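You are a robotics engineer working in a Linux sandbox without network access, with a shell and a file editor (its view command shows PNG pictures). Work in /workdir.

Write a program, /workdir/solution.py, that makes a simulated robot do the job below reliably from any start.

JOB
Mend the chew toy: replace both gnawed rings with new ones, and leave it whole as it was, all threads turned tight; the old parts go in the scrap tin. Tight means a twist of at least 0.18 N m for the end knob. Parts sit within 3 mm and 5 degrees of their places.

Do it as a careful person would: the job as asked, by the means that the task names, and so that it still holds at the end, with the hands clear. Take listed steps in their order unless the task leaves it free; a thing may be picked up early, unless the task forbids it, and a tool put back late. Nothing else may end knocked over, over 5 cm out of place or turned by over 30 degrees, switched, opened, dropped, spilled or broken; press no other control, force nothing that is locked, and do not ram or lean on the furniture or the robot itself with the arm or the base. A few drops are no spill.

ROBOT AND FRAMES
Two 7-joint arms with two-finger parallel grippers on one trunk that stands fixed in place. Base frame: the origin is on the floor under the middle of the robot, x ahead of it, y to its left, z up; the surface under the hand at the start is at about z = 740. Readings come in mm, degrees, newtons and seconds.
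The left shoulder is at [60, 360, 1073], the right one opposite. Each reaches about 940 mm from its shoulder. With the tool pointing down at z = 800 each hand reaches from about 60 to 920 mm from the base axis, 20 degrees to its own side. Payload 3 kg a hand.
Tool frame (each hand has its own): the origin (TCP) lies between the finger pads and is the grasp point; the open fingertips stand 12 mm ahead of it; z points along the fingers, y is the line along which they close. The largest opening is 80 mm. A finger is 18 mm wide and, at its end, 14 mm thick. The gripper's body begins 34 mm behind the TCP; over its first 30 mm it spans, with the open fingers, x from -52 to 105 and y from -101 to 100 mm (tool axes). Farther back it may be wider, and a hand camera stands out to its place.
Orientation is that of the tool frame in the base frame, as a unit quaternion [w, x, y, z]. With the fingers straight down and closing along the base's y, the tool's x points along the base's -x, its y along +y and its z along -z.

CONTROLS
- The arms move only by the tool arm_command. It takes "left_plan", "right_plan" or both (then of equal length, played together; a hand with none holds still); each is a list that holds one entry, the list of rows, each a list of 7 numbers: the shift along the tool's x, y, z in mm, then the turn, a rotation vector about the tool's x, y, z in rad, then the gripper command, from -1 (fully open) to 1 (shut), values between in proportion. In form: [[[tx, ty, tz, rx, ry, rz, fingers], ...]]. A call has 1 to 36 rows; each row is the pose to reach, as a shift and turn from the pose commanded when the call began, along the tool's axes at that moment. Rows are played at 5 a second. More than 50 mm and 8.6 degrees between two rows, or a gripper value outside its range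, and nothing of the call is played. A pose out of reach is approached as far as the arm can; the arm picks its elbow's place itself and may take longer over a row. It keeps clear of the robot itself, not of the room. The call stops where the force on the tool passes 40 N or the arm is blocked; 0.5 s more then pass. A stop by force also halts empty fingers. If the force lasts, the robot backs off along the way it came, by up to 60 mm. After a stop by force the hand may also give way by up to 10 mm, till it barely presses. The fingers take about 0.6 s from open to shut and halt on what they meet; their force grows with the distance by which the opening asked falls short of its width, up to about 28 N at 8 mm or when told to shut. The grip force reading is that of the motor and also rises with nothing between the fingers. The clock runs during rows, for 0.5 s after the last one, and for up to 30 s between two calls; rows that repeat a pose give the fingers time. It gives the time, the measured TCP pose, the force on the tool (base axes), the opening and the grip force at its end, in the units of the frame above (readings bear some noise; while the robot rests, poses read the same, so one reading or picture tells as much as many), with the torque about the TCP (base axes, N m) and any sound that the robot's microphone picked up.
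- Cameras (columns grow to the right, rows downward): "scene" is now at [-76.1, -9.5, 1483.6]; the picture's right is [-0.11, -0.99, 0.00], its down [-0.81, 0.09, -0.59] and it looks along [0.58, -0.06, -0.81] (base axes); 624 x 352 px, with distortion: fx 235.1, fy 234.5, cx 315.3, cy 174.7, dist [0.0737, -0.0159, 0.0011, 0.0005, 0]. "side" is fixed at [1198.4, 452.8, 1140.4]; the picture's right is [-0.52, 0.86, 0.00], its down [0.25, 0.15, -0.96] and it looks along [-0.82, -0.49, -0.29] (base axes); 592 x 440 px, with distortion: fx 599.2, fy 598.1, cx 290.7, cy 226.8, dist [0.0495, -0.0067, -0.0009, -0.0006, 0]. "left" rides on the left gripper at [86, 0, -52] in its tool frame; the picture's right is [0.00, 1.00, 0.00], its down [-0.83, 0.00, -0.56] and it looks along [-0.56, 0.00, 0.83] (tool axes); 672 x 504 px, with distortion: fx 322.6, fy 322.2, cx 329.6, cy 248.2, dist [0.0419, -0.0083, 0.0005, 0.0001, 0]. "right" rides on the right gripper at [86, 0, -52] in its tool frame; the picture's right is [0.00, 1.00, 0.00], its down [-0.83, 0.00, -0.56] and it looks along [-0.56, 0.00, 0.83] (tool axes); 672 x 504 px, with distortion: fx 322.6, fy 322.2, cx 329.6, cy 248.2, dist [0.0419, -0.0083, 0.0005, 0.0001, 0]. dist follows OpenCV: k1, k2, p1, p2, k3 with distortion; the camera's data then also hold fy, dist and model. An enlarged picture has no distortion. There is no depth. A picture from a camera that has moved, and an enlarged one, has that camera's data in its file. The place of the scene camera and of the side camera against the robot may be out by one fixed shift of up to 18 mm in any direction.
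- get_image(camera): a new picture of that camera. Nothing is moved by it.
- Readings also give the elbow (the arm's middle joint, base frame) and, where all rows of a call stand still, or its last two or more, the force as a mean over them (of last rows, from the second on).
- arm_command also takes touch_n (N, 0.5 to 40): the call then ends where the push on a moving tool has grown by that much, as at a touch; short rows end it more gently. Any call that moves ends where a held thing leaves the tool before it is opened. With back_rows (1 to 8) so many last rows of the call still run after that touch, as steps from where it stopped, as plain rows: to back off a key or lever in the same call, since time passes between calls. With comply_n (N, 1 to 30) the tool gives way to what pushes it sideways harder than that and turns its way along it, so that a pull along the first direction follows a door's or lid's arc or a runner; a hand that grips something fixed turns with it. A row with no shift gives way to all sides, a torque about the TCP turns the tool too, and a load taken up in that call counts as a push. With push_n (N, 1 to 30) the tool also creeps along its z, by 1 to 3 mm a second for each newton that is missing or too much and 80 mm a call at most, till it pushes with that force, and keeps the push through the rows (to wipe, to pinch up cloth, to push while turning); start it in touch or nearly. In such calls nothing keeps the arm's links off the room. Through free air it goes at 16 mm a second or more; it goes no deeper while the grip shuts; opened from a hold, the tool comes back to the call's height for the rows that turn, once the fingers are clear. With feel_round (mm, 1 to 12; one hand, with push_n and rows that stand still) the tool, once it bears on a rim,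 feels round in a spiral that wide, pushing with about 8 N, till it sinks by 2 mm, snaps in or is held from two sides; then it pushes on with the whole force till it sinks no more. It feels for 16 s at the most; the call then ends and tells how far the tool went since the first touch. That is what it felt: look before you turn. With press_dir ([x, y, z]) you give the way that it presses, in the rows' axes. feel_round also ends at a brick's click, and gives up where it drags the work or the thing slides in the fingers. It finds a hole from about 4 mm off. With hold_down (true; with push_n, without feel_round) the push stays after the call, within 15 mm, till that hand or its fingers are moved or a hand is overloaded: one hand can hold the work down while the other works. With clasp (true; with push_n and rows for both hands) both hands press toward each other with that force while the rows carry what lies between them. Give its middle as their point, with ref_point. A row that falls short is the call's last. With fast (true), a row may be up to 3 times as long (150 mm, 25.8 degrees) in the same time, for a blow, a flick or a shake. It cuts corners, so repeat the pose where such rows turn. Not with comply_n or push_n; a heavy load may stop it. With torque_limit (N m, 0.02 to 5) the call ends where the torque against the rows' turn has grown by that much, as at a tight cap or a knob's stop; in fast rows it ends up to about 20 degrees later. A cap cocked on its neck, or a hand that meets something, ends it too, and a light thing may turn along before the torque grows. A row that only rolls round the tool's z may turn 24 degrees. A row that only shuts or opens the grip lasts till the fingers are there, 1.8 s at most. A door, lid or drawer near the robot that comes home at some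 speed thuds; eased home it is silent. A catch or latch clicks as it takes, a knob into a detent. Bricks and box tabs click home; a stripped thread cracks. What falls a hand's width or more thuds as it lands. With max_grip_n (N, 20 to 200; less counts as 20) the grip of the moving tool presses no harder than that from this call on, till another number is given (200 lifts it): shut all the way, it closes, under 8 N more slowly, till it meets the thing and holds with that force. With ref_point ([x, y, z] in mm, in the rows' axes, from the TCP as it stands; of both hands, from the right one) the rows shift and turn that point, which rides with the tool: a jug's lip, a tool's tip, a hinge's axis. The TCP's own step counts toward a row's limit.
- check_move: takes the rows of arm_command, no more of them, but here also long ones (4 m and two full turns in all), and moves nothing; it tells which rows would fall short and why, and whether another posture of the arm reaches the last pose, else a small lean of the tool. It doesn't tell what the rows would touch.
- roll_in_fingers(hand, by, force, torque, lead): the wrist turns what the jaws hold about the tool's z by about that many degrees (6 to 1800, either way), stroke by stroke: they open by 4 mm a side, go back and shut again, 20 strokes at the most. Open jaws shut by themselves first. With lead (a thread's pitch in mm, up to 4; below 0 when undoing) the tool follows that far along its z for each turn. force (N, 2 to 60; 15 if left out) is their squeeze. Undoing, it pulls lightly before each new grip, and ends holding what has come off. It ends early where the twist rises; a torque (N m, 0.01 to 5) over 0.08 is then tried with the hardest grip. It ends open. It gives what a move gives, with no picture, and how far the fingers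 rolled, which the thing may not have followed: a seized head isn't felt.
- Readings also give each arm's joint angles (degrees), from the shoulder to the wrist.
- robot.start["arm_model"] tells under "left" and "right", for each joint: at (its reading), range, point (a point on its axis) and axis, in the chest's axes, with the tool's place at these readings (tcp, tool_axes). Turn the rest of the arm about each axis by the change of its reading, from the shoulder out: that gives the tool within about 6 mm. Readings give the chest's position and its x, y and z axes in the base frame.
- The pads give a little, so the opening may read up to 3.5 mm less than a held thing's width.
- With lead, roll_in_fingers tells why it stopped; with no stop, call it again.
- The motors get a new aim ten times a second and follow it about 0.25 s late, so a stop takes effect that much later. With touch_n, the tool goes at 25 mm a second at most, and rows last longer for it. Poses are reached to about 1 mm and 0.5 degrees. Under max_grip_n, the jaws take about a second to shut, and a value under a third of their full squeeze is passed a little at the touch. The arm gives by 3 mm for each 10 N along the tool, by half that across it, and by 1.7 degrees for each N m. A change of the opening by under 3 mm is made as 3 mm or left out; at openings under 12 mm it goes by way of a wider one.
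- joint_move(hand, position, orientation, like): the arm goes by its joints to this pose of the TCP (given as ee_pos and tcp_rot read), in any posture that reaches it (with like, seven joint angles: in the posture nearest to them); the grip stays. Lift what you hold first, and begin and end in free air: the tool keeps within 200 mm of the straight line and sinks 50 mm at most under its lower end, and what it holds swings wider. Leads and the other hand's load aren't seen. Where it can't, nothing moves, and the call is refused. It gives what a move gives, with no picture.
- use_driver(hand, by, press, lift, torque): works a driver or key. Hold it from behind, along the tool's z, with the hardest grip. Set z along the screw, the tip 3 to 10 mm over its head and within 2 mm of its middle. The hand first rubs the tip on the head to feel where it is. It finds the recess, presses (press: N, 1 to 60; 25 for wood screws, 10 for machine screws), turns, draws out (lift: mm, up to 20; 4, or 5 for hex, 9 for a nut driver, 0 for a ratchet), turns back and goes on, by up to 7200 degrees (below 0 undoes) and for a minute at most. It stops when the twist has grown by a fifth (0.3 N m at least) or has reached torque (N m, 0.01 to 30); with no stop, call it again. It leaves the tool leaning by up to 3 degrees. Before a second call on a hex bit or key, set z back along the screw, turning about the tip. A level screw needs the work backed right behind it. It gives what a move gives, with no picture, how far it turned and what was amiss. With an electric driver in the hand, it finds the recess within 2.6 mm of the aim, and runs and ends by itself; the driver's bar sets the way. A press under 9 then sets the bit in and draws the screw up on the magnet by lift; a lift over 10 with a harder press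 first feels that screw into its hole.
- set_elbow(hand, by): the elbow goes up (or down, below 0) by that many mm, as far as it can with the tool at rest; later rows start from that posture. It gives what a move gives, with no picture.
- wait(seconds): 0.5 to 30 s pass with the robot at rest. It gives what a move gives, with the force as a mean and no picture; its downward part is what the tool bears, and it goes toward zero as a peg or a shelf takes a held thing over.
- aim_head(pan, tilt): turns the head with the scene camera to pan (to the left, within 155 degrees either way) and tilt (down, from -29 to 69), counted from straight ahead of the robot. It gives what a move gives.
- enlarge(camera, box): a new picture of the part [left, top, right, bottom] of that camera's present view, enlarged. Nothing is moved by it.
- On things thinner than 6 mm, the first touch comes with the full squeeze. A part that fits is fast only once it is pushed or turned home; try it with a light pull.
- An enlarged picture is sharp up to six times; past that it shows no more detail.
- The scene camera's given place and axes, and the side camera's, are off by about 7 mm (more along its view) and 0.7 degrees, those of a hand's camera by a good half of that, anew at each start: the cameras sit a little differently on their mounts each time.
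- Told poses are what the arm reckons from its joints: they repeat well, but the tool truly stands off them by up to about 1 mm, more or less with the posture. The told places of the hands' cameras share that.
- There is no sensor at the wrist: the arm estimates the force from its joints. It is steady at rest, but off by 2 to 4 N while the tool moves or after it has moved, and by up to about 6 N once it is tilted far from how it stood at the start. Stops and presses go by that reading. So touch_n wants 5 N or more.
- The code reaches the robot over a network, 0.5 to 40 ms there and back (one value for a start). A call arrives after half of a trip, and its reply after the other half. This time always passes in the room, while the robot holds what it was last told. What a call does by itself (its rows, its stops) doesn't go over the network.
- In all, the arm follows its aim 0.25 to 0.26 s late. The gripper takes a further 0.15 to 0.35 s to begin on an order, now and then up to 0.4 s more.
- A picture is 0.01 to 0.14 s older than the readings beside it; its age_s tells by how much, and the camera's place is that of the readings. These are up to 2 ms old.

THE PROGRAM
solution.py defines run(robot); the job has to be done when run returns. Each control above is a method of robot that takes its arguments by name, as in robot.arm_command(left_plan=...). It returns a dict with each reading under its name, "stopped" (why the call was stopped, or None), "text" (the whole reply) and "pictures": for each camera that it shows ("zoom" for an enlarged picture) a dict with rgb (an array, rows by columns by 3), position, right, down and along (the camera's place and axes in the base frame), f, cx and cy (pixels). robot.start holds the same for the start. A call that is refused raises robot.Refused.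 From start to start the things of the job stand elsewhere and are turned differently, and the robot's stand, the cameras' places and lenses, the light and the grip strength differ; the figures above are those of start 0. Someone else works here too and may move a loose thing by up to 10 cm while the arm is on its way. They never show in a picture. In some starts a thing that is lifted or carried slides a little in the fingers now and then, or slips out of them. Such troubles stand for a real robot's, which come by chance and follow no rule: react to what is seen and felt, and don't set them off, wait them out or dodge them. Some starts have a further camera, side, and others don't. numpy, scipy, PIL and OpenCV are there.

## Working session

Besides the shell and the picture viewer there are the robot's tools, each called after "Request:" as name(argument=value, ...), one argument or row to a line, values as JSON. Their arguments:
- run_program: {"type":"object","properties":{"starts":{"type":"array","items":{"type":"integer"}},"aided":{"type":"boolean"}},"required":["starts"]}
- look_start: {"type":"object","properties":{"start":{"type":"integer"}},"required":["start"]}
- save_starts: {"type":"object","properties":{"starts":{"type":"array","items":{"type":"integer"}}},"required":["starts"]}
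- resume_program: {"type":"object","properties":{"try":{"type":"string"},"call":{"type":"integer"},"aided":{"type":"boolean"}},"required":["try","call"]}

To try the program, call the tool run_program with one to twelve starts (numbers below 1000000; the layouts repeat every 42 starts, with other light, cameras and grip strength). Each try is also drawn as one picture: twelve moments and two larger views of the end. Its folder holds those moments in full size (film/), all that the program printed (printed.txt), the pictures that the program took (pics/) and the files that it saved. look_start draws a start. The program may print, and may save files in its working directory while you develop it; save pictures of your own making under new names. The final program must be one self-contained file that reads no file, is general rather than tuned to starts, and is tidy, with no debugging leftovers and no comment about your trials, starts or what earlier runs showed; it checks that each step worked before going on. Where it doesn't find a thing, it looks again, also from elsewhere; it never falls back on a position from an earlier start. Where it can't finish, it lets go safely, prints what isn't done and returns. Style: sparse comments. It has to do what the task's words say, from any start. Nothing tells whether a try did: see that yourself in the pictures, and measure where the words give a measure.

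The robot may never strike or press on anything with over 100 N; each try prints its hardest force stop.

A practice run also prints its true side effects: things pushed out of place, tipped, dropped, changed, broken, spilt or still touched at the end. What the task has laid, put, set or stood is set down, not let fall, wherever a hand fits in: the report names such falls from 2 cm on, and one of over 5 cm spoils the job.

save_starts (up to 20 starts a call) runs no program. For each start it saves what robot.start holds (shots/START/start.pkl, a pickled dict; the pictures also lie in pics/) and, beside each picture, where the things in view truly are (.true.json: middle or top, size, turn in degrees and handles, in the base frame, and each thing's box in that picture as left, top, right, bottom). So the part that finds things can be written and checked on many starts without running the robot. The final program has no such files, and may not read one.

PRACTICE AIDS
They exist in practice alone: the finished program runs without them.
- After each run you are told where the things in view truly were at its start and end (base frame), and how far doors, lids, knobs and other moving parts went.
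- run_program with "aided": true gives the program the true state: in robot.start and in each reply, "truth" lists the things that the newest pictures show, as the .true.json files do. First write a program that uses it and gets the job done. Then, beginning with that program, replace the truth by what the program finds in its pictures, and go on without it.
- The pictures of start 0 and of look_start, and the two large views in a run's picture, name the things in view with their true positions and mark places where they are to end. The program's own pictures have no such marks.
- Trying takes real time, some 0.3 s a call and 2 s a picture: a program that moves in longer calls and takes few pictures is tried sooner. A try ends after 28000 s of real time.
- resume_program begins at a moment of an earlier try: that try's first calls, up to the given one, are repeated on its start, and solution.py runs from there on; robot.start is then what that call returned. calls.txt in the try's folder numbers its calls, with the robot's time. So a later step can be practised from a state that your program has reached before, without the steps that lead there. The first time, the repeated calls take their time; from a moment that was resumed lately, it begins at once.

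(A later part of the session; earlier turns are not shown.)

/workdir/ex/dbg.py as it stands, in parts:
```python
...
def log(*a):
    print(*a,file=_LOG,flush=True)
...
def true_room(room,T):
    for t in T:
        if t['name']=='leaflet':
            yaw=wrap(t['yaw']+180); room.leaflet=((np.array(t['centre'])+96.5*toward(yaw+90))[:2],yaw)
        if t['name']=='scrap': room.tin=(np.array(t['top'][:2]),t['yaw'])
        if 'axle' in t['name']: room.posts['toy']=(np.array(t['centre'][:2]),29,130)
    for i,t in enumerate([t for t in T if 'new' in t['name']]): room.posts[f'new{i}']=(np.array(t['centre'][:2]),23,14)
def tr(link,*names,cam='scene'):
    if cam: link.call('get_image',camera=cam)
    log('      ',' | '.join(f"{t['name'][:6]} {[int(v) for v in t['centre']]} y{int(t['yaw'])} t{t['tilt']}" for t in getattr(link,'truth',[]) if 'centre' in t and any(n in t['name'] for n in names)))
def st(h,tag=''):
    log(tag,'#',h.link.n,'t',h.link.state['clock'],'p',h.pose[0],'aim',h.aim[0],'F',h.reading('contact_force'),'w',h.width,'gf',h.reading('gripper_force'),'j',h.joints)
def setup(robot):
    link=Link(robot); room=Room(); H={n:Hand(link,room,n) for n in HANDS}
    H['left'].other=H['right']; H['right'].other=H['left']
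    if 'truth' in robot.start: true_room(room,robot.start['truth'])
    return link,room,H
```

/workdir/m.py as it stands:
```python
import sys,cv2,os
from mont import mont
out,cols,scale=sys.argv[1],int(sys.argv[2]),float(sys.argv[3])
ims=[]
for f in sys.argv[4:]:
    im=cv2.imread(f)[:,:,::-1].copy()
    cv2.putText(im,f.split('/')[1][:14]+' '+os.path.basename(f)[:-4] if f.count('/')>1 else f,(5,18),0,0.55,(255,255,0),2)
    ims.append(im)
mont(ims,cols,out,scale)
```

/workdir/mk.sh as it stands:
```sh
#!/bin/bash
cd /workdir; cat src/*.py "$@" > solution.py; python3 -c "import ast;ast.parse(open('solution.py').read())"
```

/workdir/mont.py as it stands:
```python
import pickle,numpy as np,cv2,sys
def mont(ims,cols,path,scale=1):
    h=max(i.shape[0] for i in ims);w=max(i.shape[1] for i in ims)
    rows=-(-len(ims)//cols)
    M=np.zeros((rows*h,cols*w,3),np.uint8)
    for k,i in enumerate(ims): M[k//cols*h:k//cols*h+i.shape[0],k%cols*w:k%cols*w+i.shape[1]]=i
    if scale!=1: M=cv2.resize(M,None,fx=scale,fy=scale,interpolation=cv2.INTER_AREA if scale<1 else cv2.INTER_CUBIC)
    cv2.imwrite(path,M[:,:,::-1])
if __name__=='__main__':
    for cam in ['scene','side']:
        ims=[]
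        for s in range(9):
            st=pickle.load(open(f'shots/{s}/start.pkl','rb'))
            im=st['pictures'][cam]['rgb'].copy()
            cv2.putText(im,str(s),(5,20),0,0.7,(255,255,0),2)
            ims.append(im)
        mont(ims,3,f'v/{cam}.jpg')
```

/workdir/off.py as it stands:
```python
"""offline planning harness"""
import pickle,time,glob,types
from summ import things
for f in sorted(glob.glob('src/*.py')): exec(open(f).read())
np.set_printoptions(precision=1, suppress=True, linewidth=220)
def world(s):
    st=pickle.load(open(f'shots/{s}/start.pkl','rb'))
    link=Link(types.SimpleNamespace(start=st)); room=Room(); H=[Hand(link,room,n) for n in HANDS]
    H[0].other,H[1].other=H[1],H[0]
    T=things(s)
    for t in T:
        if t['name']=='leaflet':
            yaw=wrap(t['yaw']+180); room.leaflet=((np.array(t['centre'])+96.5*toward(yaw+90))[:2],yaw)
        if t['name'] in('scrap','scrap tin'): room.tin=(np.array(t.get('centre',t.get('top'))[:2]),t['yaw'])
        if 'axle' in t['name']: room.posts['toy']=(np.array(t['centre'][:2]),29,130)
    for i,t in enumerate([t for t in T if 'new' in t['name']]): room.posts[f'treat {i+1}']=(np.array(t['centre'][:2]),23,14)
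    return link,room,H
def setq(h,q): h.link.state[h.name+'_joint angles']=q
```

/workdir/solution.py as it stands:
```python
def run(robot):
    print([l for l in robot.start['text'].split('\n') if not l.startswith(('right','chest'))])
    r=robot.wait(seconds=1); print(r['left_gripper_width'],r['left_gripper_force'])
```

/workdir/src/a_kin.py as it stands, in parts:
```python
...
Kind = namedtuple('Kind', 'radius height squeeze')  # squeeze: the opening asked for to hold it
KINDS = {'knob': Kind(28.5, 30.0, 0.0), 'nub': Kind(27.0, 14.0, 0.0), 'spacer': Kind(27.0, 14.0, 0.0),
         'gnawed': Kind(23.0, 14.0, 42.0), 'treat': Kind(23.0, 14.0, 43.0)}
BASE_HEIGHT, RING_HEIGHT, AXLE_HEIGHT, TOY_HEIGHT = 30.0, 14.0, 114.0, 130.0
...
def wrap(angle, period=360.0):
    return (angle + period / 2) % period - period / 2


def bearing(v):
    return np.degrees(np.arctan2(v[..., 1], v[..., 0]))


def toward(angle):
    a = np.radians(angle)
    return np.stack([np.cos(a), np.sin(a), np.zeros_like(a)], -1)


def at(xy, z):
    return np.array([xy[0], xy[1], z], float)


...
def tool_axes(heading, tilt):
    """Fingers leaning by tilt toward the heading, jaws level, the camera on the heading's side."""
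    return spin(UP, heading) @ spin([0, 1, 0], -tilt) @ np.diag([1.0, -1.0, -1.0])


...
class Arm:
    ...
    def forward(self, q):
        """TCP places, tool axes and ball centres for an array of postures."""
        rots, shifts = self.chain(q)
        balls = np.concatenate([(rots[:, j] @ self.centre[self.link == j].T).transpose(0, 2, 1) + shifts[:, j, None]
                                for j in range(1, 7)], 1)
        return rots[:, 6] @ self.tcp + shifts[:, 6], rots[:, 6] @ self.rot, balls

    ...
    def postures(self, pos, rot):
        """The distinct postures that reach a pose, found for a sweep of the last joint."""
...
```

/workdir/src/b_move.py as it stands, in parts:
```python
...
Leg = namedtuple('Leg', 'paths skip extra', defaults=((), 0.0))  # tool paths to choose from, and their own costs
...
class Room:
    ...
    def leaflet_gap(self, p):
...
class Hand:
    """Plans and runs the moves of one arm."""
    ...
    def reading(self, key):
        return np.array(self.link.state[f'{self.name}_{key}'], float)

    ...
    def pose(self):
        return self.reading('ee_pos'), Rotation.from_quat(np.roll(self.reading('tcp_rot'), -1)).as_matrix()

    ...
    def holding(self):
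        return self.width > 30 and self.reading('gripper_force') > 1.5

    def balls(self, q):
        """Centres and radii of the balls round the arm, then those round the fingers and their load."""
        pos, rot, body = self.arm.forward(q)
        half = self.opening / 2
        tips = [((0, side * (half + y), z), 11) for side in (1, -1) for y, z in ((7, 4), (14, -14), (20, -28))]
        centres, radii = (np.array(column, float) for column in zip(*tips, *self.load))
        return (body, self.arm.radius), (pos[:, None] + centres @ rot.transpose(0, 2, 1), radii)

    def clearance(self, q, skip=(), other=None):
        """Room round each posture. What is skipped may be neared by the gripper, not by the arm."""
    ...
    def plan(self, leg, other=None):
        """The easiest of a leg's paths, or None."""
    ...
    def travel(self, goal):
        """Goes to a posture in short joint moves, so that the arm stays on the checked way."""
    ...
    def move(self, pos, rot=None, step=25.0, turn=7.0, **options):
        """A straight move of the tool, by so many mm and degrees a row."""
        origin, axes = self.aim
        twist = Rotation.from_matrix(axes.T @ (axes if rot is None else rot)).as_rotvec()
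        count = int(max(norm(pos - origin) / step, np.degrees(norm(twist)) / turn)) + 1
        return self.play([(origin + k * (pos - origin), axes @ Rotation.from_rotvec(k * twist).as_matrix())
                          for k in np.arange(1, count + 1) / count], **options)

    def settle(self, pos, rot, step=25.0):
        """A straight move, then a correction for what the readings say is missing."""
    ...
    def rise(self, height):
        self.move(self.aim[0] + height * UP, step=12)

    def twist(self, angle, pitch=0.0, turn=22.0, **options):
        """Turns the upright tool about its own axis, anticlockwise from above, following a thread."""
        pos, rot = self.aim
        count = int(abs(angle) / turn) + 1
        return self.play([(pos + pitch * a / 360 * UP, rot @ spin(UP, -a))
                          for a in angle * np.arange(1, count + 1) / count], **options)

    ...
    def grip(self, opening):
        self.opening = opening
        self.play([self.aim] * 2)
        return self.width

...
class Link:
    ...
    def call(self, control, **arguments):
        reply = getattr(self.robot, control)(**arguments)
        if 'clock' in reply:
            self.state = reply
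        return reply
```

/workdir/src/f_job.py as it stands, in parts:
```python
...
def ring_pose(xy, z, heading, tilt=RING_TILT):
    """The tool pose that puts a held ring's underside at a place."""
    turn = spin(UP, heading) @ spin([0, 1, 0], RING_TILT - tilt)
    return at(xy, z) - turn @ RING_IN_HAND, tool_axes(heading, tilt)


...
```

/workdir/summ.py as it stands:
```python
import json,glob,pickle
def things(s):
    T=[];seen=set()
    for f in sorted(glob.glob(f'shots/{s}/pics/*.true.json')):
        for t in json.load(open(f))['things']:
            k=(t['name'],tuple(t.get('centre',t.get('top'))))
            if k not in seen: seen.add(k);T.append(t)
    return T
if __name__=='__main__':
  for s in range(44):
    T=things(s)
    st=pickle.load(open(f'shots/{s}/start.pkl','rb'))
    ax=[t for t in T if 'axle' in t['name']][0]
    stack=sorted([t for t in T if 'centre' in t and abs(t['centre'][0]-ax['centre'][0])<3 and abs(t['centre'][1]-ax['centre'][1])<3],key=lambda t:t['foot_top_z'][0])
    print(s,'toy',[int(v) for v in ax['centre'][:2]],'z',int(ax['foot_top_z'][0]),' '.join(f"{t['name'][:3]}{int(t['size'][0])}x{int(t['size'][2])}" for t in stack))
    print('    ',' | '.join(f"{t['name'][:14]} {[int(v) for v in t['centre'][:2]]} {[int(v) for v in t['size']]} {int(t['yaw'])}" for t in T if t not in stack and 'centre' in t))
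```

View /workdir/v/a.jpg

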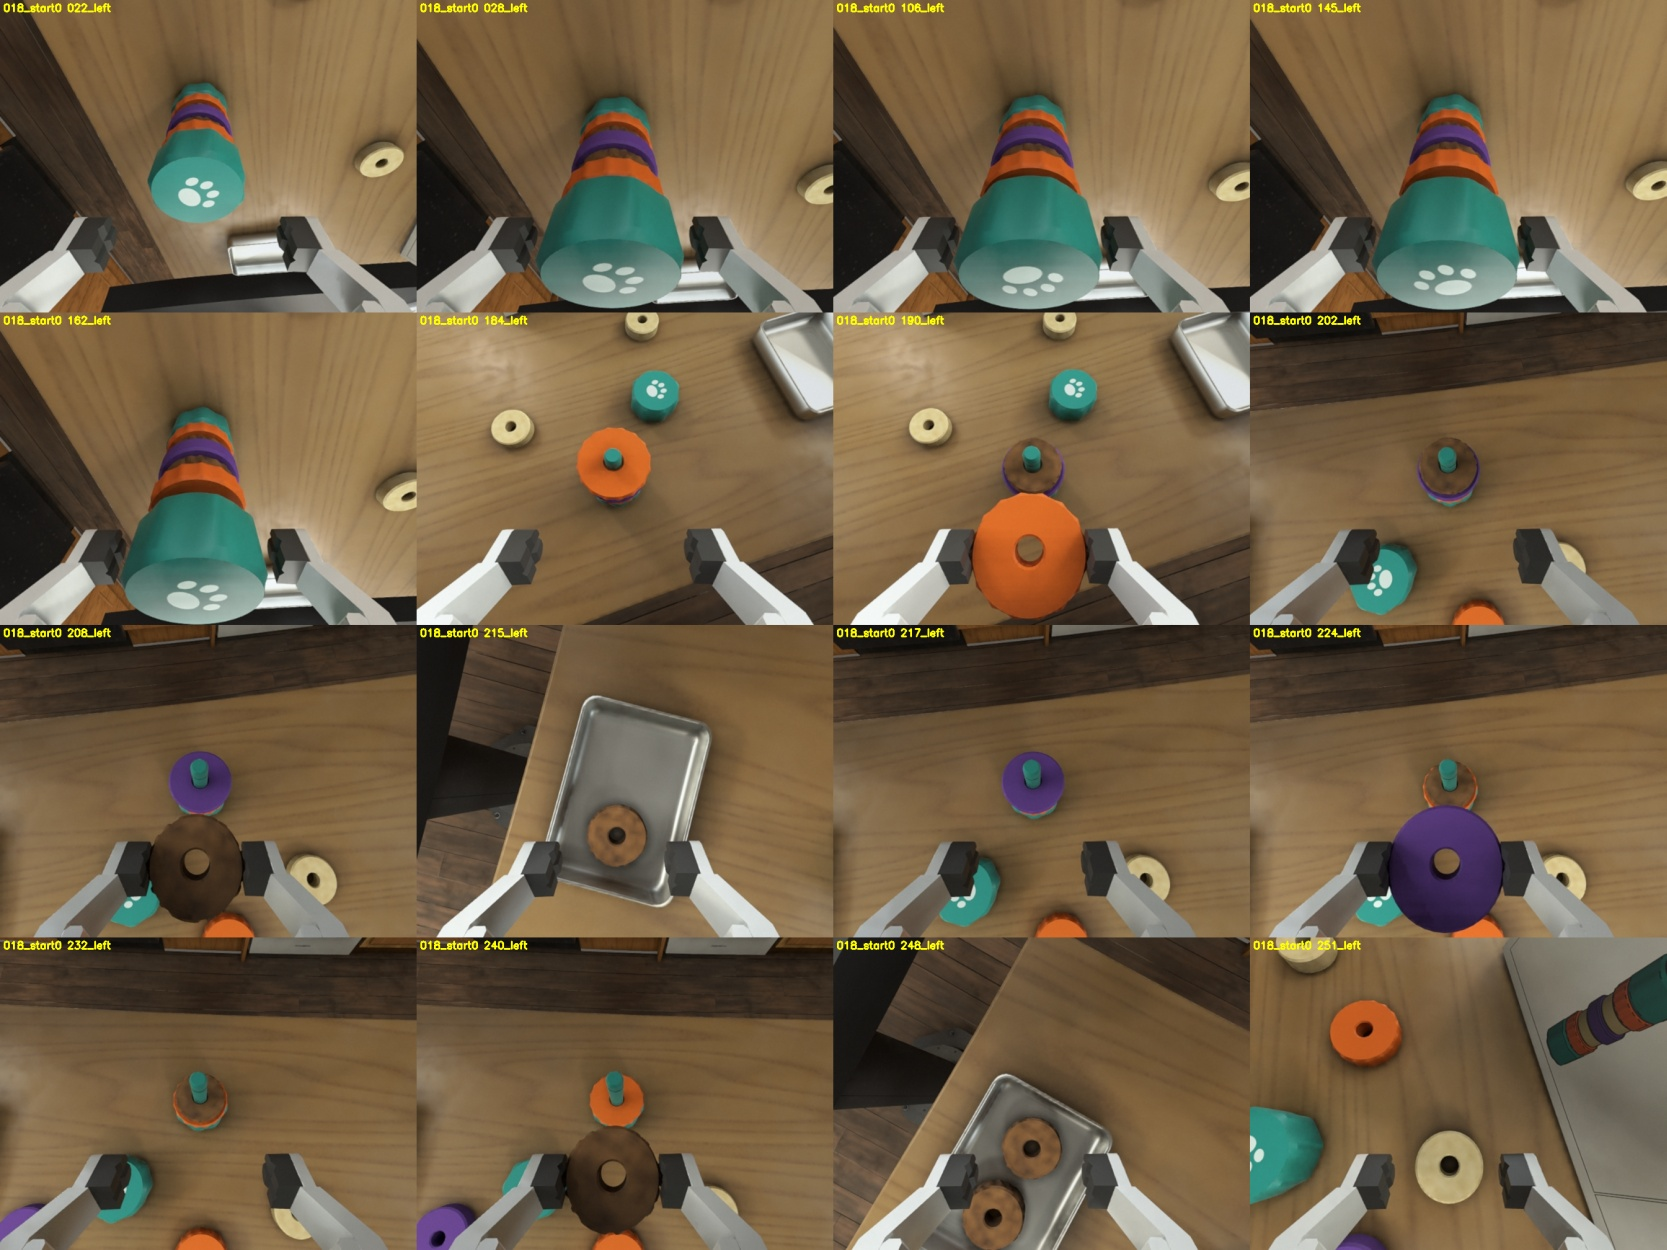

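View /workdir/v/b.jpg

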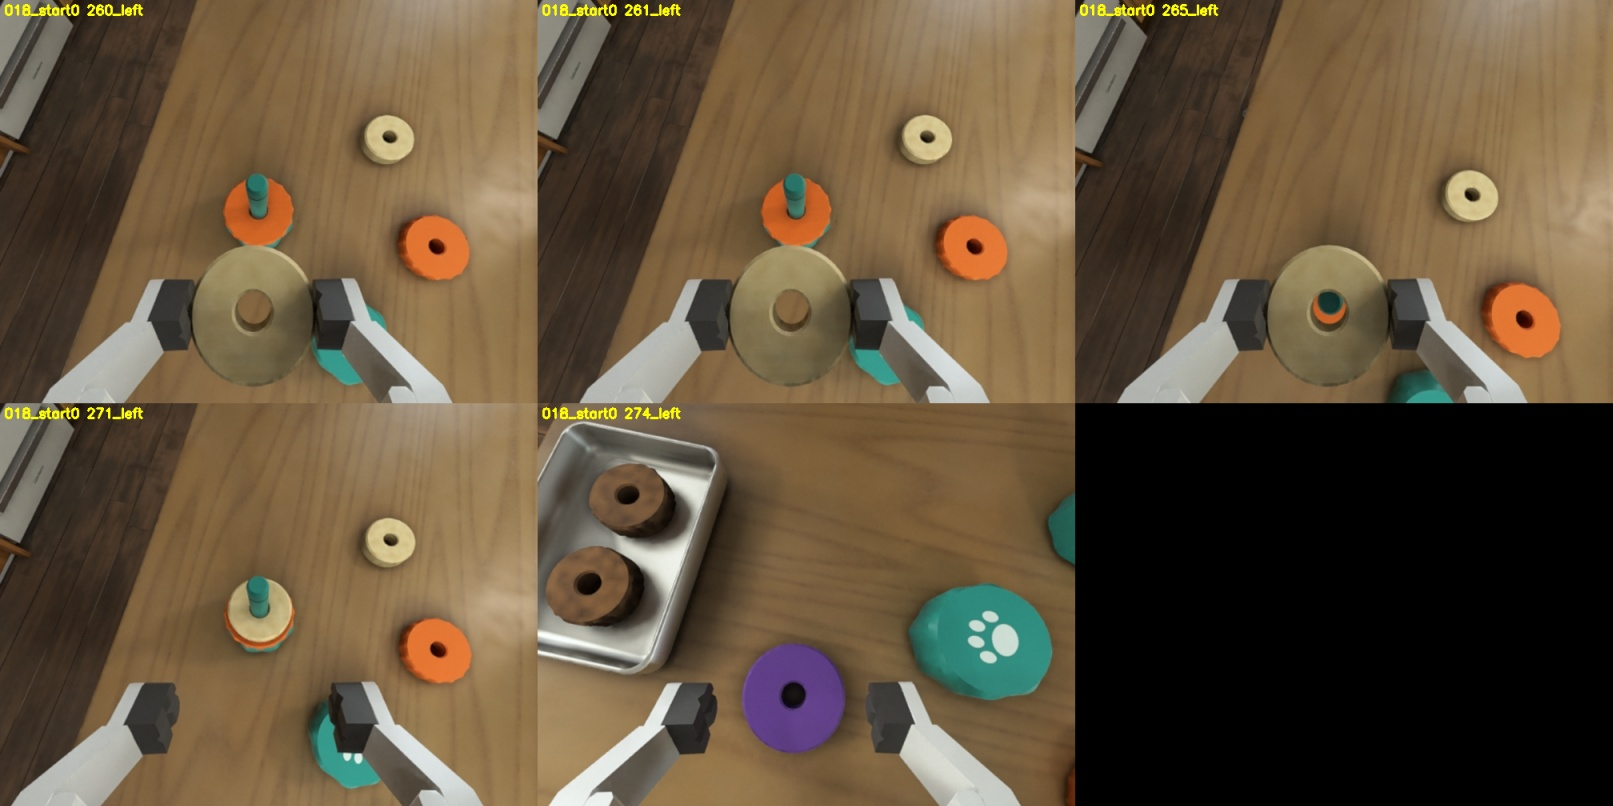

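```bash
cd /workdir && cat > ex/e11.py <<'E'
def run(robot):
    link,room,H=setup(robot); h=H['left']; p,R=h.pose; hd=bearing(R[:,0]); xy=np.array([495,-20.])
    for d in (0,10,20,30):
        h.grip(68); h.move(*ring_pose(xy,740,hd+d))
        out=[]
        for w in (53,50,47,0):
            h.grip(w); out.append((w,h.width,float(h.reading('gripper_force'))))
        print(d,out,h.pose[0])
        if d==0: link.call('enlarge',camera='left',box=[180,280,480,504])
    h.grip(68); h.rise(40)
E
./mk.sh ex/dbg.py ex/e11.py
```

```text
(no output)
```

Request:
resume_program(
  try="018_start0",
  call=241,
  aided=true,
)

```text
start 0: the program ran to its end; ended at 333 s after 27 calls; force stops 0; side effects: none; picture: runs/020_start0/film.png
truly, at the start (base frame, mm): chew toy axle middle [664.0, 107.0, 797.0], turned -165.0 degrees; nub ring middle [664.0, 107.0, 777.0], turned -165.0 degrees; new treat ring middle [554.0, -93.0, 747.0], turned -56.0 degrees; spacer ring middle [664.0, 107.0, 805.0], turned -165.0 degrees; new treat ring middle [761.0, 0.0, 747.0], turned -151.0 degrees; nub ring middle [664.0, 107.0, 833.0], turned -165.0 degrees; end knob middle [664.0, 107.0, 855.0], turned -165.0 degrees; gnawed ring middle [664.0, 107.0, 791.0], turned -165.0 degrees; gnawed ring middle [664.0, 107.0, 819.0], turned -165.0 degrees; scrap top [374.0, 48.0, 744.0], turned 177.0 degrees; leaflet middle [524.0, -276.0, 873.0], turned -178.0 degrees; folded teal t-shirt middle [879.0, -362.0, 771.0], turned -1.0 degrees; folded teal t-shirt middle [876.0, -364.0, 750.0], turned -4.0 degrees; scrap tin middle [374.0, 48.0, 751.0], turned 177.0 degrees
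truly, at the end (base frame, mm): chew toy axle middle [665.0, 108.0, 797.0], turned -146.0 degrees; nub ring middle [665.0, 108.0, 777.0], turned -146.0 degrees; new treat ring middle [665.0, 108.0, 791.0], turned -36.0 degrees; spacer ring middle [495.0, -21.0, 747.0], turned -136.0 degrees; new treat ring middle [761.0, 0.0, 747.0], turned -151.0 degrees; nub ring middle [666.0, -44.0, 747.0], turned 24.0 degrees; end knob middle [580.0, 35.0, 755.0], turned 93.0 degrees; gnawed ring middle [376.0, 77.0, 751.0], turned -120.0 degrees; gnawed ring middle [373.0, 19.0, 751.0], turned -124.0 degrees; scrap top [374.0, 48.0, 744.0], turned 177.0 degrees; scrap tin middle [374.0, 48.0, 751.0], turned 177.0 degrees; leaflet middle [524.0, -276.0, 873.0], turned -178.0 degrees
0 [(53, 53.5, 1.5), (50, 52.2, 7.3), (47, 51.1, 13.2), (0, 49.5, 23.7)] [495.5 -22.8 756.1]
10 [(53, 53.2, 1.9), (50, 51.9, 7.7), (47, 50.8, 14.0), (0, 49.3, 23.4)] [496.  -22.8 756.4]
20 [(53, 53.4, 0.1), (50, 51.5, 3.5), (47, 50.2, 10.3), (0, 47.9, 26.8)] [495.9 -22.6 756.4]
30 [(53, 53.5, 2.3), (50, 52.1, 7.4), (47, 50.9, 13.4), (0, 49.4, 23.9)] [496.9 -22.9 757. ]
```

```bash
cd /workdir && sed -i "s/'nub': Kind(27.0, 14.0, 0.0), 'spacer': Kind(27.0, 14.0, 0.0)/'nub': Kind(27.0, 14.0, 49.0), 'spacer': Kind(27.0, 14.0, 49.0)/" src/a_kin.py && cat >> ex/dbg.py <<'E'
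_tw=Hand.twist
def _twist(self,angle,pitch=0.0,**k):
    r=_tw(self,angle,pitch,**k)
    if pitch: log('      twist',self.link.n,angle,'T',self.link.state[self.name+'_ft_torque'],'F',self.reading('contact_force'),'p',self.pose[0],'aim',self.aim[0],r or '')
    return r
Hand.twist=_twist
_gr=Hand.grip
def _grip(self,w):
    shut=w<self.width; r=_gr(self,w)
    if shut: log('      grip',self.link.n,self.name,w,r,self.reading('gripper_force'))
    return r
Hand.grip=_grip
E
./mk.sh ex/dbg.py ex/aided.py
```

```text
(no output)
```

Request:
run_program(
  starts=[0],
  aided=true,
)

```text
start 0: the program ran to its end; ended at 563 s after 461 calls; force stops 0; side effects: ct end is still touched; picture: runs/021_start0/film.png
truly, at the start (base frame, mm): chew toy axle middle [664.0, 107.0, 797.0], turned -165.0 degrees; nub ring middle [664.0, 107.0, 777.0], turned -165.0 degrees; new treat ring middle [554.0, -93.0, 747.0], turned -56.0 degrees; spacer ring middle [664.0, 107.0, 805.0], turned -165.0 degrees; new treat ring middle [761.0, 0.0, 747.0], turned -151.0 degrees; nub ring middle [664.0, 107.0, 833.0], turned -165.0 degrees; end knob middle [664.0, 107.0, 855.0], turned -165.0 degrees; gnawed ring middle [664.0, 107.0, 791.0], turned -165.0 degrees; gnawed ring middle [664.0, 107.0, 819.0], turned -165.0 degrees; scrap top [374.0, 48.0, 744.0], turned 177.0 degrees; leaflet middle [524.0, -276.0, 873.0], turned -178.0 degrees; folded teal t-shirt middle [879.0, -362.0, 771.0], turned -1.0 degrees; folded teal t-shirt middle [876.0, -364.0, 750.0], turned -4.0 degrees; scrap tin middle [374.0, 48.0, 751.0], turned 177.0 degrees
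truly, at the end (base frame, mm): chew toy axle middle [664.0, 108.0, 797.0], turned -12.0 degrees; nub ring middle [663.0, 107.0, 777.0], turned -12.0 degrees; new treat ring middle [664.0, 108.0, 791.0], turned 97.0 degrees; spacer ring middle [664.0, 107.0, 805.0], turned -22.0 degrees; new treat ring middle [663.0, 108.0, 819.0], turned 12.0 degrees; nub ring middle [664.0, 107.0, 833.0], turned 176.0 degrees; end knob middle [663.0, 108.0, 855.0], turned 123.0 degrees; gnawed ring middle [375.0, 79.0, 751.0], turned -118.0 degrees; gnawed ring middle [372.0, 21.0, 751.0], turned -123.0 degrees; scrap top [374.0, 48.0, 744.0], turned 177.0 degrees; scrap tin middle [374.0, 48.0, 751.0], turned 177.0 degrees; leaflet middle [524.0, -276.0, 873.0], turned -178.0 degrees
```

```bash
cd /workdir; cut -c1-200 runs/021*/log.txt | sed -n '/"nub 2" to the table/,$p' | grep -v "^       nub r\|^       spacer\|^knob #"
```

```text
== move ring "nub 2" to the table 141 174.1
axle 144 [664.0, 107.0, 797.0] -145.0
      grip 147 left 49.0 53.2 14.3
axle 150 [664.0, 107.0, 797.0] -145.0
== move ring "gnawed 2" to the tin 158 197.3
axle 160 [664.0, 107.0, 797.0] -145.0
      grip 165 left 42.0 43.3 3.0
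axle 168 [664.0, 108.0, 797.0] -145.0
       gnawed [664, 109, 791] y-145 t0 | gnawed [372, 21, 751] y-123 t0 | scrap  [374, 48, 751] y177 t0
== move ring "spacer" to the table 174 217.4
axle 176 [664.0, 108.0, 797.0] -145.0
      grip 181 left 49.0 52.0 8.5
axle 184 [664.0, 108.0, 797.0] -145.0
== move ring "gnawed 1" to the tin 189 239.4
axle 191 [664.0, 108.0, 797.0] -145.0
      grip 196 left 42.0 43.9 5.4
axle 199 [664.0, 108.0, 797.0] -145.0
       gnawed [375, 79, 751] y-118 t0 | gnawed [372, 21, 751] y-123 t0 | scrap  [374, 48, 751] y177 t0
== move ring "treat 1" to the axle 206 263.3
spot 209 treat 1 [554. -93.] [554.0, -93.0, 747.0] 0
      grip 214 left 43.0 43.7 2.1
axle 217 [664.0, 108.0, 797.0] -145.0
held treat 1 [0.1 0.6 0.7] 1
held treat 1 [-0.1 -0.4  0.4] 0
axle 225 [664.0, 108.0, 797.0] -145.0
== move ring "spacer" to the axle 225 286.8
spot 228 spacer [495.1 -20.4] [495.0, -20.0, 747.0] 0
      grip 231 left 49.0 51.9 9.3
axle 234 [664.0, 108.0, 797.0] -145.0
held spacer [ 0.5  0.5 -0.3] 0
held spacer [-0.3 -0.4  0. ] 0
axle 243 [664.0, 108.0, 797.0] -145.0
== move ring "treat 2" to the axle 243 308.1
spot 247 treat 2 [761.   0.] [761.0, 0.0, 747.0] 0
      grip 251 left 43.0 44.3 2.7
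axle 255 [664.0, 108.0, 797.0] -145.0
held treat 2 [ 0.3 -0.1  0.8] 0
held treat 2 [ 0.4 -0.2  0.6] 0
axle 265 [664.0, 108.0, 797.0] -145.0
== move ring "nub 2" to the axle 265 331.0
spot 267 nub 2 [666.  -44.4] [665.0, -45.0, 747.0] 0
      grip 272 left 49.0 51.7 9.7
axle 275 [664.0, 108.0, 797.0] -145.0
held nub 2 [ 0.2 -0.2  0.9] 0
held nub 2 [-0.4 -0.3  0.4] 0
axle 285 [664.0, 108.0, 797.0] -145.0
== screw the end knob on 285 350.3
spot 289 knob [583.6  22.8] [584.0, 23.0, 755.0] 0
      grip 294 left 0.0 57.0 27.6
axle 298 [664.0, 108.0, 797.0] -145.0
       chew t [664, 108, 797] y-145 t0 | end kn [664, 109, 877] y114 t0
      twist 307 -4.0 T [0.31, -0.07, 0.02] F [ 1.  -2.  20.6] p [663.6 108.3 866.8] aim [659.9 109.1 854.9] 
      twist 308 -266.0 T [0.08, 0.1, -0.03] F [ 1.8 -0.9 22.2] p [663.  108.  865.7] aim [659.9 109.1 853.8] 
       chew t [664, 108, 797] y-146 t0 | end kn [664, 108, 864] y-156 t0
      grip 316 left 0.0 57.0 27.7
      twist 320 -4.0 T [0.15, 0.09, 0.03] F [-5.4  0.1 17.2] p [664.6 107.8 865.3] aim [663.4 108.6 855.5] 
      twist 321 -266.0 T [0.05, 0.04, 0.0] F [-4.3  0.4 18.4] p [664.7 107.6 864. ] aim [663.4 108.6 854.4] 
       chew t [664, 108, 797] y-146 t0 | end kn [664, 108, 862] y-66 t0
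      grip 328 left 0.0 57.0 28.5
      twist 332 -4.0 T [0.17, 0.15, -0.06] F [-3.5  1.5 17.3] p [664.9 107.9 864.5] aim [663.6 108.6 855. ] 
      twist 333 -266.0 T [-0.12, 0.12, -0.04] F [-4.8  2.2 19.2] p [664.7 107.1 863.3] aim [663.6 108.6 853.9] 
       chew t [665, 108, 797] y-148 t0 | end kn [665, 108, 861] y24 t0
      grip 341 left 0.0 57.0 28.1
      twist 346 -4.0 T [0.25, 0.3, -0.02] F [-0.9 -3.3 19.1] p [664.3 108.1 863.9] aim [662.5 110.1 853.3] 
      twist 347 -266.0 T [0.0, -0.03, -0.03] F [-0.5 -3.3 20.6] p [664.8 108.2 862.4] aim [662.5 110.1 852.2] 
       chew t [664, 109, 797] y-148 t0 | end kn [664, 109, 860] y114 t0
      grip 353 left 0.0 57.0 28.0
      twist 357 -4.0 T [0.14, -0.12, -0.11] F [-4.4  0.  21. ] p [665.  107.9 862.8] aim [663.2 108.3 852.5] 
      twist 358 -266.0 T [0.34, -0.03, -0.09] F [-0.6  0.7 19.6] p [665.1 107.9 861.5] aim [663.2 108.3 851.4] 
       chew t [663, 108, 797] y-149 t0 | end kn [663, 108, 859] y-156 t0
      grip 366 left 0.0 57.0 28.1
      twist 371 -4.0 T [0.27, 0.31, -0.01] F [-0.6 -1.5 19.2] p [664.3 108.7 861.5] aim [662.8 109.6 850.8] 
      twist 372 -266.0 T [0.22, -0.12, -0.09] F [-4.2  0.4 21.5] p [664.1 108.4 860.2] aim [662.8 109.6 849.7] 
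       chew t [664, 108, 797] y-149 t0 | end kn [664, 108, 857] y-66 t0
      grip 379 left 0.0 57.0 28.0
      twist 383 -4.0 T [0.31, -0.09, 0.0] F [-6.3 -2.4 16.5] p [664.5 107.9 859.9] aim [663.8 108.4 849.9] 
      twist 384 -266.0 T [0.18, 0.16, -0.07] F [-3.2 -0.3 18.8] p [665.3 107.6 858.7] aim [663.8 108.4 848.8] 
       chew t [664, 108, 797] y-150 t0 | end kn [664, 108, 856] y24 t0
      grip 390 left 0.0 57.0 28.3
      twist 394 -4.0 T [0.29, 0.22, -0.1] F [-4.1 -1.5 18.1] p [664.5 108.  859.6] aim [663.4 108.5 849.6] 
      twist 395 -266.0 T [-0.01, -0.21, 0.0] F [-3.9  1.3 20.4] p [665.2 107.3 858.6] aim [663.4 108.5 848.5] 
       chew t [664, 108, 797] y-151 t0 | end kn [664, 108, 855] y115 t0
      grip 403 left 0.0 57.0 27.7
      twist 407 -4.0 T [0.09, 0.17, -0.08] F [-4.8 -0.8 17.7] p [664.5 107.9 857.6] aim [663.3 108.5 847.2] 
      twist 408 -266.0 T [-0.04, -0.09, 0.07] F [-3.2 -2.1 18.4] p [665.1 106.9 855.1] aim [663.3 108.5 846.1] 
       chew t [664, 109, 797] y70 t0 | end kn [664, 109, 855] y-154 t0
      grip 415 left 0.0 57.0 27.9
      twist 422 -4.0 T [0.14, 0.02, 0.05] F [-1.8 -1.8 19.5] p [663.6 108.5 856.8] aim [661.2 110.3 845.9] 
      twist 423 -266.0 T [-0.18, 0.01, 0.0] F [-1.  -2.4 16.5] p [663.4 108.2 853.4] aim [661.2 110.3 844.8] 
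       chew t [663, 110, 797] y163 t0 | end kn [663, 110, 855] y-62 t0
      grip 431 left 0.0 56.3 28.7
      twist 436 -4.0 T [0.12, -0.33, 0.05] F [-3.9  1.8 20.8] p [666.1 108.1 857.1] aim [663.4 107.6 845.7] 
      twist 437 -266.0 T [0.18, -0.21, -0.02] F [-1.3 -1.8 16. ] p [664.8 105.4 852.3] aim [663.4 107.6 844.5] 
       chew t [660, 108, 797] y-103 t0 | end kn [660, 108, 855] y33 t0
      grip 445 left 0.0 56.5 28.3
      twist 452 -4.0 T [0.03, -0.08, 0.15] F [-1.7 -3.7 20.6] p [662.9 107.8 855.8] aim [660.2 110.3 843.9] 
      twist 453 -266.0 T [-0.13, -0.07, 0.07] F [-1.4 -3.2 23.5] p [662.9 107.7 855.4] aim [660.2 110.3 842.8] 
       chew t [665, 107, 797] y-12 t0 | end kn [665, 107, 855] y123 t0
      grip 461 left 0.0 56.4 27.8
```

```bash
cd /workdir && sed -i "s/'treat': Kind(23.0, 14.0, 43.0)/'treat': Kind(23.0, 14.0, 42.0)/" src/a_kin.py && sed -i "s/gripper_force') > 1.5/gripper_force') > 1.0/" src/b_move.py && cat > ex/e12.py <<'E'
def prep(robot):
    link,room,H=setup(robot); A,B=H['left'],H['right']; A.opening=0
    true_room(room,link.call('get_image',camera='side')['truth']); room.posts={}
    A.load=[((0,0,3),28)]
    A.twist(-90); A.rise(52); p,R=A.pose
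    pb=B.plan(Leg([[(at(p,p[2]-101)-d*toward(hd),tool_axes(hd,88)) for d in (130,60,3)] for hd in range(-180,180,10)],('toy','hands')))
    hd=bearing(pb.path[0][1][:,2]); log('B heading',hd,'A',bearing(R[:,0]))
    A.twist(wrap(hd-bearing(R[:,0]),180)+25); st(A)
    room.posts['toy']=(p[:2],29,180)
    B.travel(pb.postures[0]); B.settle(*pb.path[2],step=12); st(B); B.grip(0); st(B); st(A); tr(link,'axle','knob',cam='side')
    return link,A,B
def TZ(link):
    r=link.call('wait',seconds=0.5); return r['left_ft_torque'],r['right_ft_torque']
def run(robot):
    link,A,B=prep(robot)
    for i in range(4): log(TZ(link))
    for i in range(22):
        A.twist(-2.5); log(i,link.n,TZ(link),np.round(bearing(A.pose[1][:,0]),1),np.round(bearing(B.pose[1][:,2]),1)); tr(link,'axle','knob',cam='side')
E
./mk.sh ex/dbg.py ex/e12.py
```

```text
(no output)
```

Request:
resume_program(
  try="021_start0",
  call=461,
  aided=true,
)

```text
start 0: the program ran to its end; ended at 627 s after 84 calls; force stops 1, the hardest at 90 N; side effects: ct core is still touched; ct end is still touched; picture: runs/022_start0/film.png
truly, at the start (base frame, mm): chew toy axle middle [664.0, 107.0, 797.0], turned -165.0 degrees; nub ring middle [664.0, 107.0, 777.0], turned -165.0 degrees; new treat ring middle [554.0, -93.0, 747.0], turned -56.0 degrees; spacer ring middle [664.0, 107.0, 805.0], turned -165.0 degrees; new treat ring middle [761.0, 0.0, 747.0], turned -151.0 degrees; nub ring middle [664.0, 107.0, 833.0], turned -165.0 degrees; end knob middle [664.0, 107.0, 855.0], turned -165.0 degrees; gnawed ring middle [664.0, 107.0, 791.0], turned -165.0 degrees; gnawed ring middle [664.0, 107.0, 819.0], turned -165.0 degrees; scrap top [374.0, 48.0, 744.0], turned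 177.0 degrees; leaflet middle [524.0, -276.0, 873.0], turned -178.0 degrees; folded teal t-shirt middle [879.0, -362.0, 771.0], turned -1.0 degrees; folded teal t-shirt middle [876.0, -364.0, 750.0], turned -4.0 degrees; scrap tin middle [374.0, 48.0, 751.0], turned 177.0 degrees
truly, at the end (base frame, mm): chew toy axle middle [661.0, 109.0, 848.0], turned -61.0 degrees; nub ring middle [660.0, 109.0, 828.0], turned -61.0 degrees; new treat ring middle [661.0, 109.0, 842.0], turned 48.0 degrees; spacer ring middle [660.0, 109.0, 856.0], turned -71.0 degrees; new treat ring middle [660.0, 110.0, 870.0], turned -36.0 degrees; nub ring middle [659.0, 110.0, 884.0], turned 127.0 degrees; end knob middle [659.0, 111.0, 906.0], turned 75.0 degrees; gnawed ring middle [375.0, 79.0, 751.0], turned -118.0 degrees; gnawed ring middle [372.0, 21.0, 751.0], turned -123.0 degrees; scrap top [374.0, 48.0, 744.0], turned 177.0 degrees; scrap tin middle [374.0, 48.0, 751.0], turned 177.0 degrees; leaflet middle [524.0, -276.0, 873.0], turned -178.0 degrees
```

```bash
cd /workdir; cut -c1-220 runs/022*/log.txt; ls runs/022*/pics | head -20
```

```text
B heading -20.0 A 138.05661715419853
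 # 4 t 567.6 p [663.7 107.5 908.7] aim [663.7 108.1 908.9] F [-2.4 -0.5 -1.1] w 56.4 gf 28.2 j [ 12.9  29.4  11.  102.7  -7.2  48.6  31.6]
   # 6 joint_move | stopped (right hand): the force on the tool passed its limit at 90 N (the readings are from after the stop); the commanded pose is now the measured one | ['stopped (right hand): the force on the tool 
   # 6 posture off by 29 [ 50.2  31.8 -10.8 114.8 -56.8  70.3 -36.6] [23.5, 2.5, -5.1, 126.4, -36.7, 73.3, -26.4]
 # 12 t 580.9 p [661.  109.1 808. ] aim [661.1 108.5 808.3] F [ 2.8  2.3 -1.4] w 80.0 gf 0.1 j [ 67.3  67.8 -23.2  76.3 -85.2  64.3 -36.5]
      grip 13 right 0 55.7 28.1
 # 13 t 582.7 p [660.9 108.3 808.1] aim [661.1 108.5 808.3] F [ 0.8  1.7 -2.9] w 55.7 gf 28.1 j [ 67.3  67.8 -23.2  76.4 -85.3  64.3 -36.4]
 # 13 t 582.7 p [663.7 107.9 908.7] aim [663.7 108.1 908.9] F [-1.1 -1.  -2.1] w 56.4 gf 27.5 j [ 12.9  29.3  10.8 102.8  -7.1  48.6  32. ]
       chew t [663, 108, 849] y-55 t0 | end kn [663, 108, 907] y81 t0
([0.23, -0.15, -0.09], [-0.17, -0.32, -0.22])
([0.21, -0.17, -0.08], [-0.13, -0.3, -0.25])
([0.22, -0.19, -0.1], [-0.17, -0.28, -0.21])
([0.27, -0.2, -0.05], [-0.22, -0.3, -0.29])
0 19 ([0.16, -0.12, 0.78], [-0.25, -0.09, -1.42]) -177.6 -21.4
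       chew t [663, 107, 849] y-57 t1 | end kn [663, 108, 907] y79 t1
1 22 ([0.12, -0.27, 0.85], [-0.22, -0.01, -1.29]) -179.9 -21.7
       chew t [663, 107, 849] y-57 t1 | end kn [663, 108, 907] y79 t1
2 25 ([-0.36, -0.19, 0.96], [-0.07, -0.03, -1.37]) 177.5 -21.9
       chew t [663, 107, 849] y-58 t0 | end kn [663, 108, 907] y78 t0
3 28 ([-0.21, -0.2, 1.01], [-0.02, 0.12, -1.46]) 175.1 -22.0
       chew t [663, 107, 849] y-58 t0 | end kn [663, 107, 907] y77 t0
4 31 ([-0.22, -0.13, 1.07], [-0.08, 0.09, -1.69]) 172.7 -22.1
       chew t [663, 107, 849] y-59 t0 | end kn [663, 107, 907] y77 t0
5 34 ([-0.17, -0.2, 0.94], [-0.08, 0.05, -1.39]) 169.8 -21.8
       chew t [662, 107, 849] y-59 t0 | end kn [662, 108, 906] y77 t0
6 37 ([-0.12, -0.12, 0.91], [-0.17, 0.1, -1.36]) 167.1 -21.7
       chew t [662, 107, 848] y-59 t0 | end kn [662, 108, 906] y77 t0
7 40 ([-0.09, -0.06, 0.88], [-0.1, -0.03, -1.41]) 164.6 -21.4
       chew t [662, 107, 848] y-59 t0 | end kn [662, 107, 906] y77 t0
8 43 ([-0.2, -0.11, 0.86], [-0.17, 0.1, -1.47]) 162.1 -21.5
       chew t [662, 108, 848] y-59 t0 | end kn [663, 108, 906] y77 t0
9 46 ([-0.14, -0.2, 0.63], [-0.13, 0.21, -1.11]) 159.2 -21.1
       chew t [663, 107, 848] y-59 t0 | end kn [663, 108, 906] y77 t0
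10 49 ([0.01, -0.13, 0.44], [-0.21, -0.15, -1.05]) 156.7 -20.9
       chew t [663, 108, 848] y-58 t0 | end kn [663, 108, 906] y77 t0
11 52 ([-0.12, -0.04, 1.05], [-0.21, -0.03, -1.53]) 154.8 -21.9
       chew t [662, 107, 848] y-59 t0 | end kn [662, 108, 906] y76 t0
12 55 ([0.05, -0.16, 1.16], [-0.35, -0.02, -1.61]) 152.5 -22.1
       chew t [662, 108, 848] y-60 t1 | end kn [662, 108, 906] y76 t1
13 58 ([0.06, -0.19, 1.12], [-0.32, 0.08, -1.56]) 150.3 -22.1
       chew t [661, 108, 848] y-60 t1 | end kn [661, 108, 906] y75 t1
14 61 ([-0.06, -0.18, 1.1], [-0.37, -0.02, -1.62]) 147.6 -22.1
       chew t [661, 108, 848] y-61 t1 | end kn [661, 109, 906] y75 t1
15 64 ([0.11, -0.09, 1.04], [-0.52, -0.12, -1.57]) 145.3 -22.0
       chew t [661, 109, 848] y-61 t1 | end kn [660, 110, 906] y75 t1
16 67 ([-0.04, -0.13, 1.06], [-0.58, -0.11, -1.59]) 142.4 -21.9
       chew t [660, 109, 848] y-61 t2 | end kn [659, 110, 906] y75 t2
17 70 ([0.1, 0.17, 0.84], [-0.64, -0.14, -1.47]) 139.8 -21.6
       chew t [660, 109, 848] y-60 t2 | end kn [659, 110, 906] y75 t2
18 73 ([0.25, -0.11, 0.85], [-0.7, -0.07, -1.33]) 136.9 -21.5
       chew t [660, 109, 848] y-61 t2 | end kn [659, 111, 905] y74 t2
19 76 ([0.13, 0.09, 0.75], [-0.57, 0.04, -1.25]) 134.1 -21.5
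       chew t [661, 109, 848] y-61 t2 | end kn [659, 111, 906] y74 t2
20 79 ([0.33, -0.13, 0.71], [-0.57, 0.06, -1.22]) 132.0 -21.3
       chew t [661, 109, 848] y-61 t2 | end kn [659, 111, 906] y74 t2
21 82 ([0.3, -0.08, 0.68], [-0.59, 0.13, -1.08]) 129.4 -21.2
       chew t [661, 109, 848] y-61 t2 | end kn [659, 111, 906] y75 t2
511_side.json
511_side.png
524_side.json
524_side.png
532_side.json
532_side.png
535_side.json
535_side.png
538_side.json
538_side.png
541_side.json
541_side.png
544_side.json
544_side.png
547_side.json
547_side.png
550_side.json
550_side.png
553_side.json
553_side.png
```

```bash
cd /workdir && grep "# 6" runs/022*/log.txt; cat > t.py <<'E'
exec(open('off.py').read())
link,room,H=world(0)
setq(H[0],np.array([12.9,29.4,11,102.7,-7.2,48.6,31.6]))
q=np.array([[23.5, 2.5, -5.1, 126.4, -36.7, 73.3, -26.4],[50.2,31.8,-10.8,114.8,-56.8,70.3,-36.6]])
B=H[1]; print(B.clearance(q)); p,R,b=B.arm.forward(q); print(p,R)
print((room.leaflet_gap(b)-B.arm.radius).min(1), (room.leaflet_gap(B.balls(q)[1][0])-11).min(1))
E
python3 t.py; sed -n '461,472p' runs/022*/calls.txt; ls runs/022*/film; python3 m.py v/a.jpg 3 0.9 runs/022*/pics/{511,524}_side.png runs/022*/film/11*
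```

```text
   # 6 joint_move | stopped (right hand): the force on the tool passed its limit at 90 N (the readings are from after the stop); the commanded pose is now the measured one | ['stopped (right hand): the force on the tool passed its limit at 90 N (the readings are from after the stop); the commanded pose is now the measured one']
   # 6 posture off by 29 [ 50.2  31.8 -10.8 114.8 -56.8  70.3 -36.6] [23.5, 2.5, -5.1, 126.4, -36.7, 73.3, -26.4]
[12.4 29.3]
[[ 540.2 -309.6 1010.6]
 [ 562.7 -134.9  864.8]] [[[-0.4 -0.9 -0.1]
  [-0.7  0.4 -0.6]
  [ 0.6 -0.2 -0.8]]

 [[ 0.2 -0.9  0.4]
  [-0.4 -0.4 -0.8]
  [ 0.9  0.  -0.5]]]
[45.  99.5] [ 2.4 69.2]
461 563.1 s arm_command
462 563.2 s get_image
463 564.7 s arm_command
464 566.3 s arm_command
465 567.6 s arm_command
466 570.6 s joint_move
467 571.8 s joint_move
468 572.5 s arm_command
469 575.0 s joint_move
470 576.5 s joint_move
471 577.4 s joint_move
472 580.1 s arm_command
00_0s.png
01_24s.png
02_58s.png
03_82s.png
04_119s.png
05_148s.png
06_212s.png
07_263s.png
08_363s.png
09_449s.png
10_584s.png
11_627s.png
```

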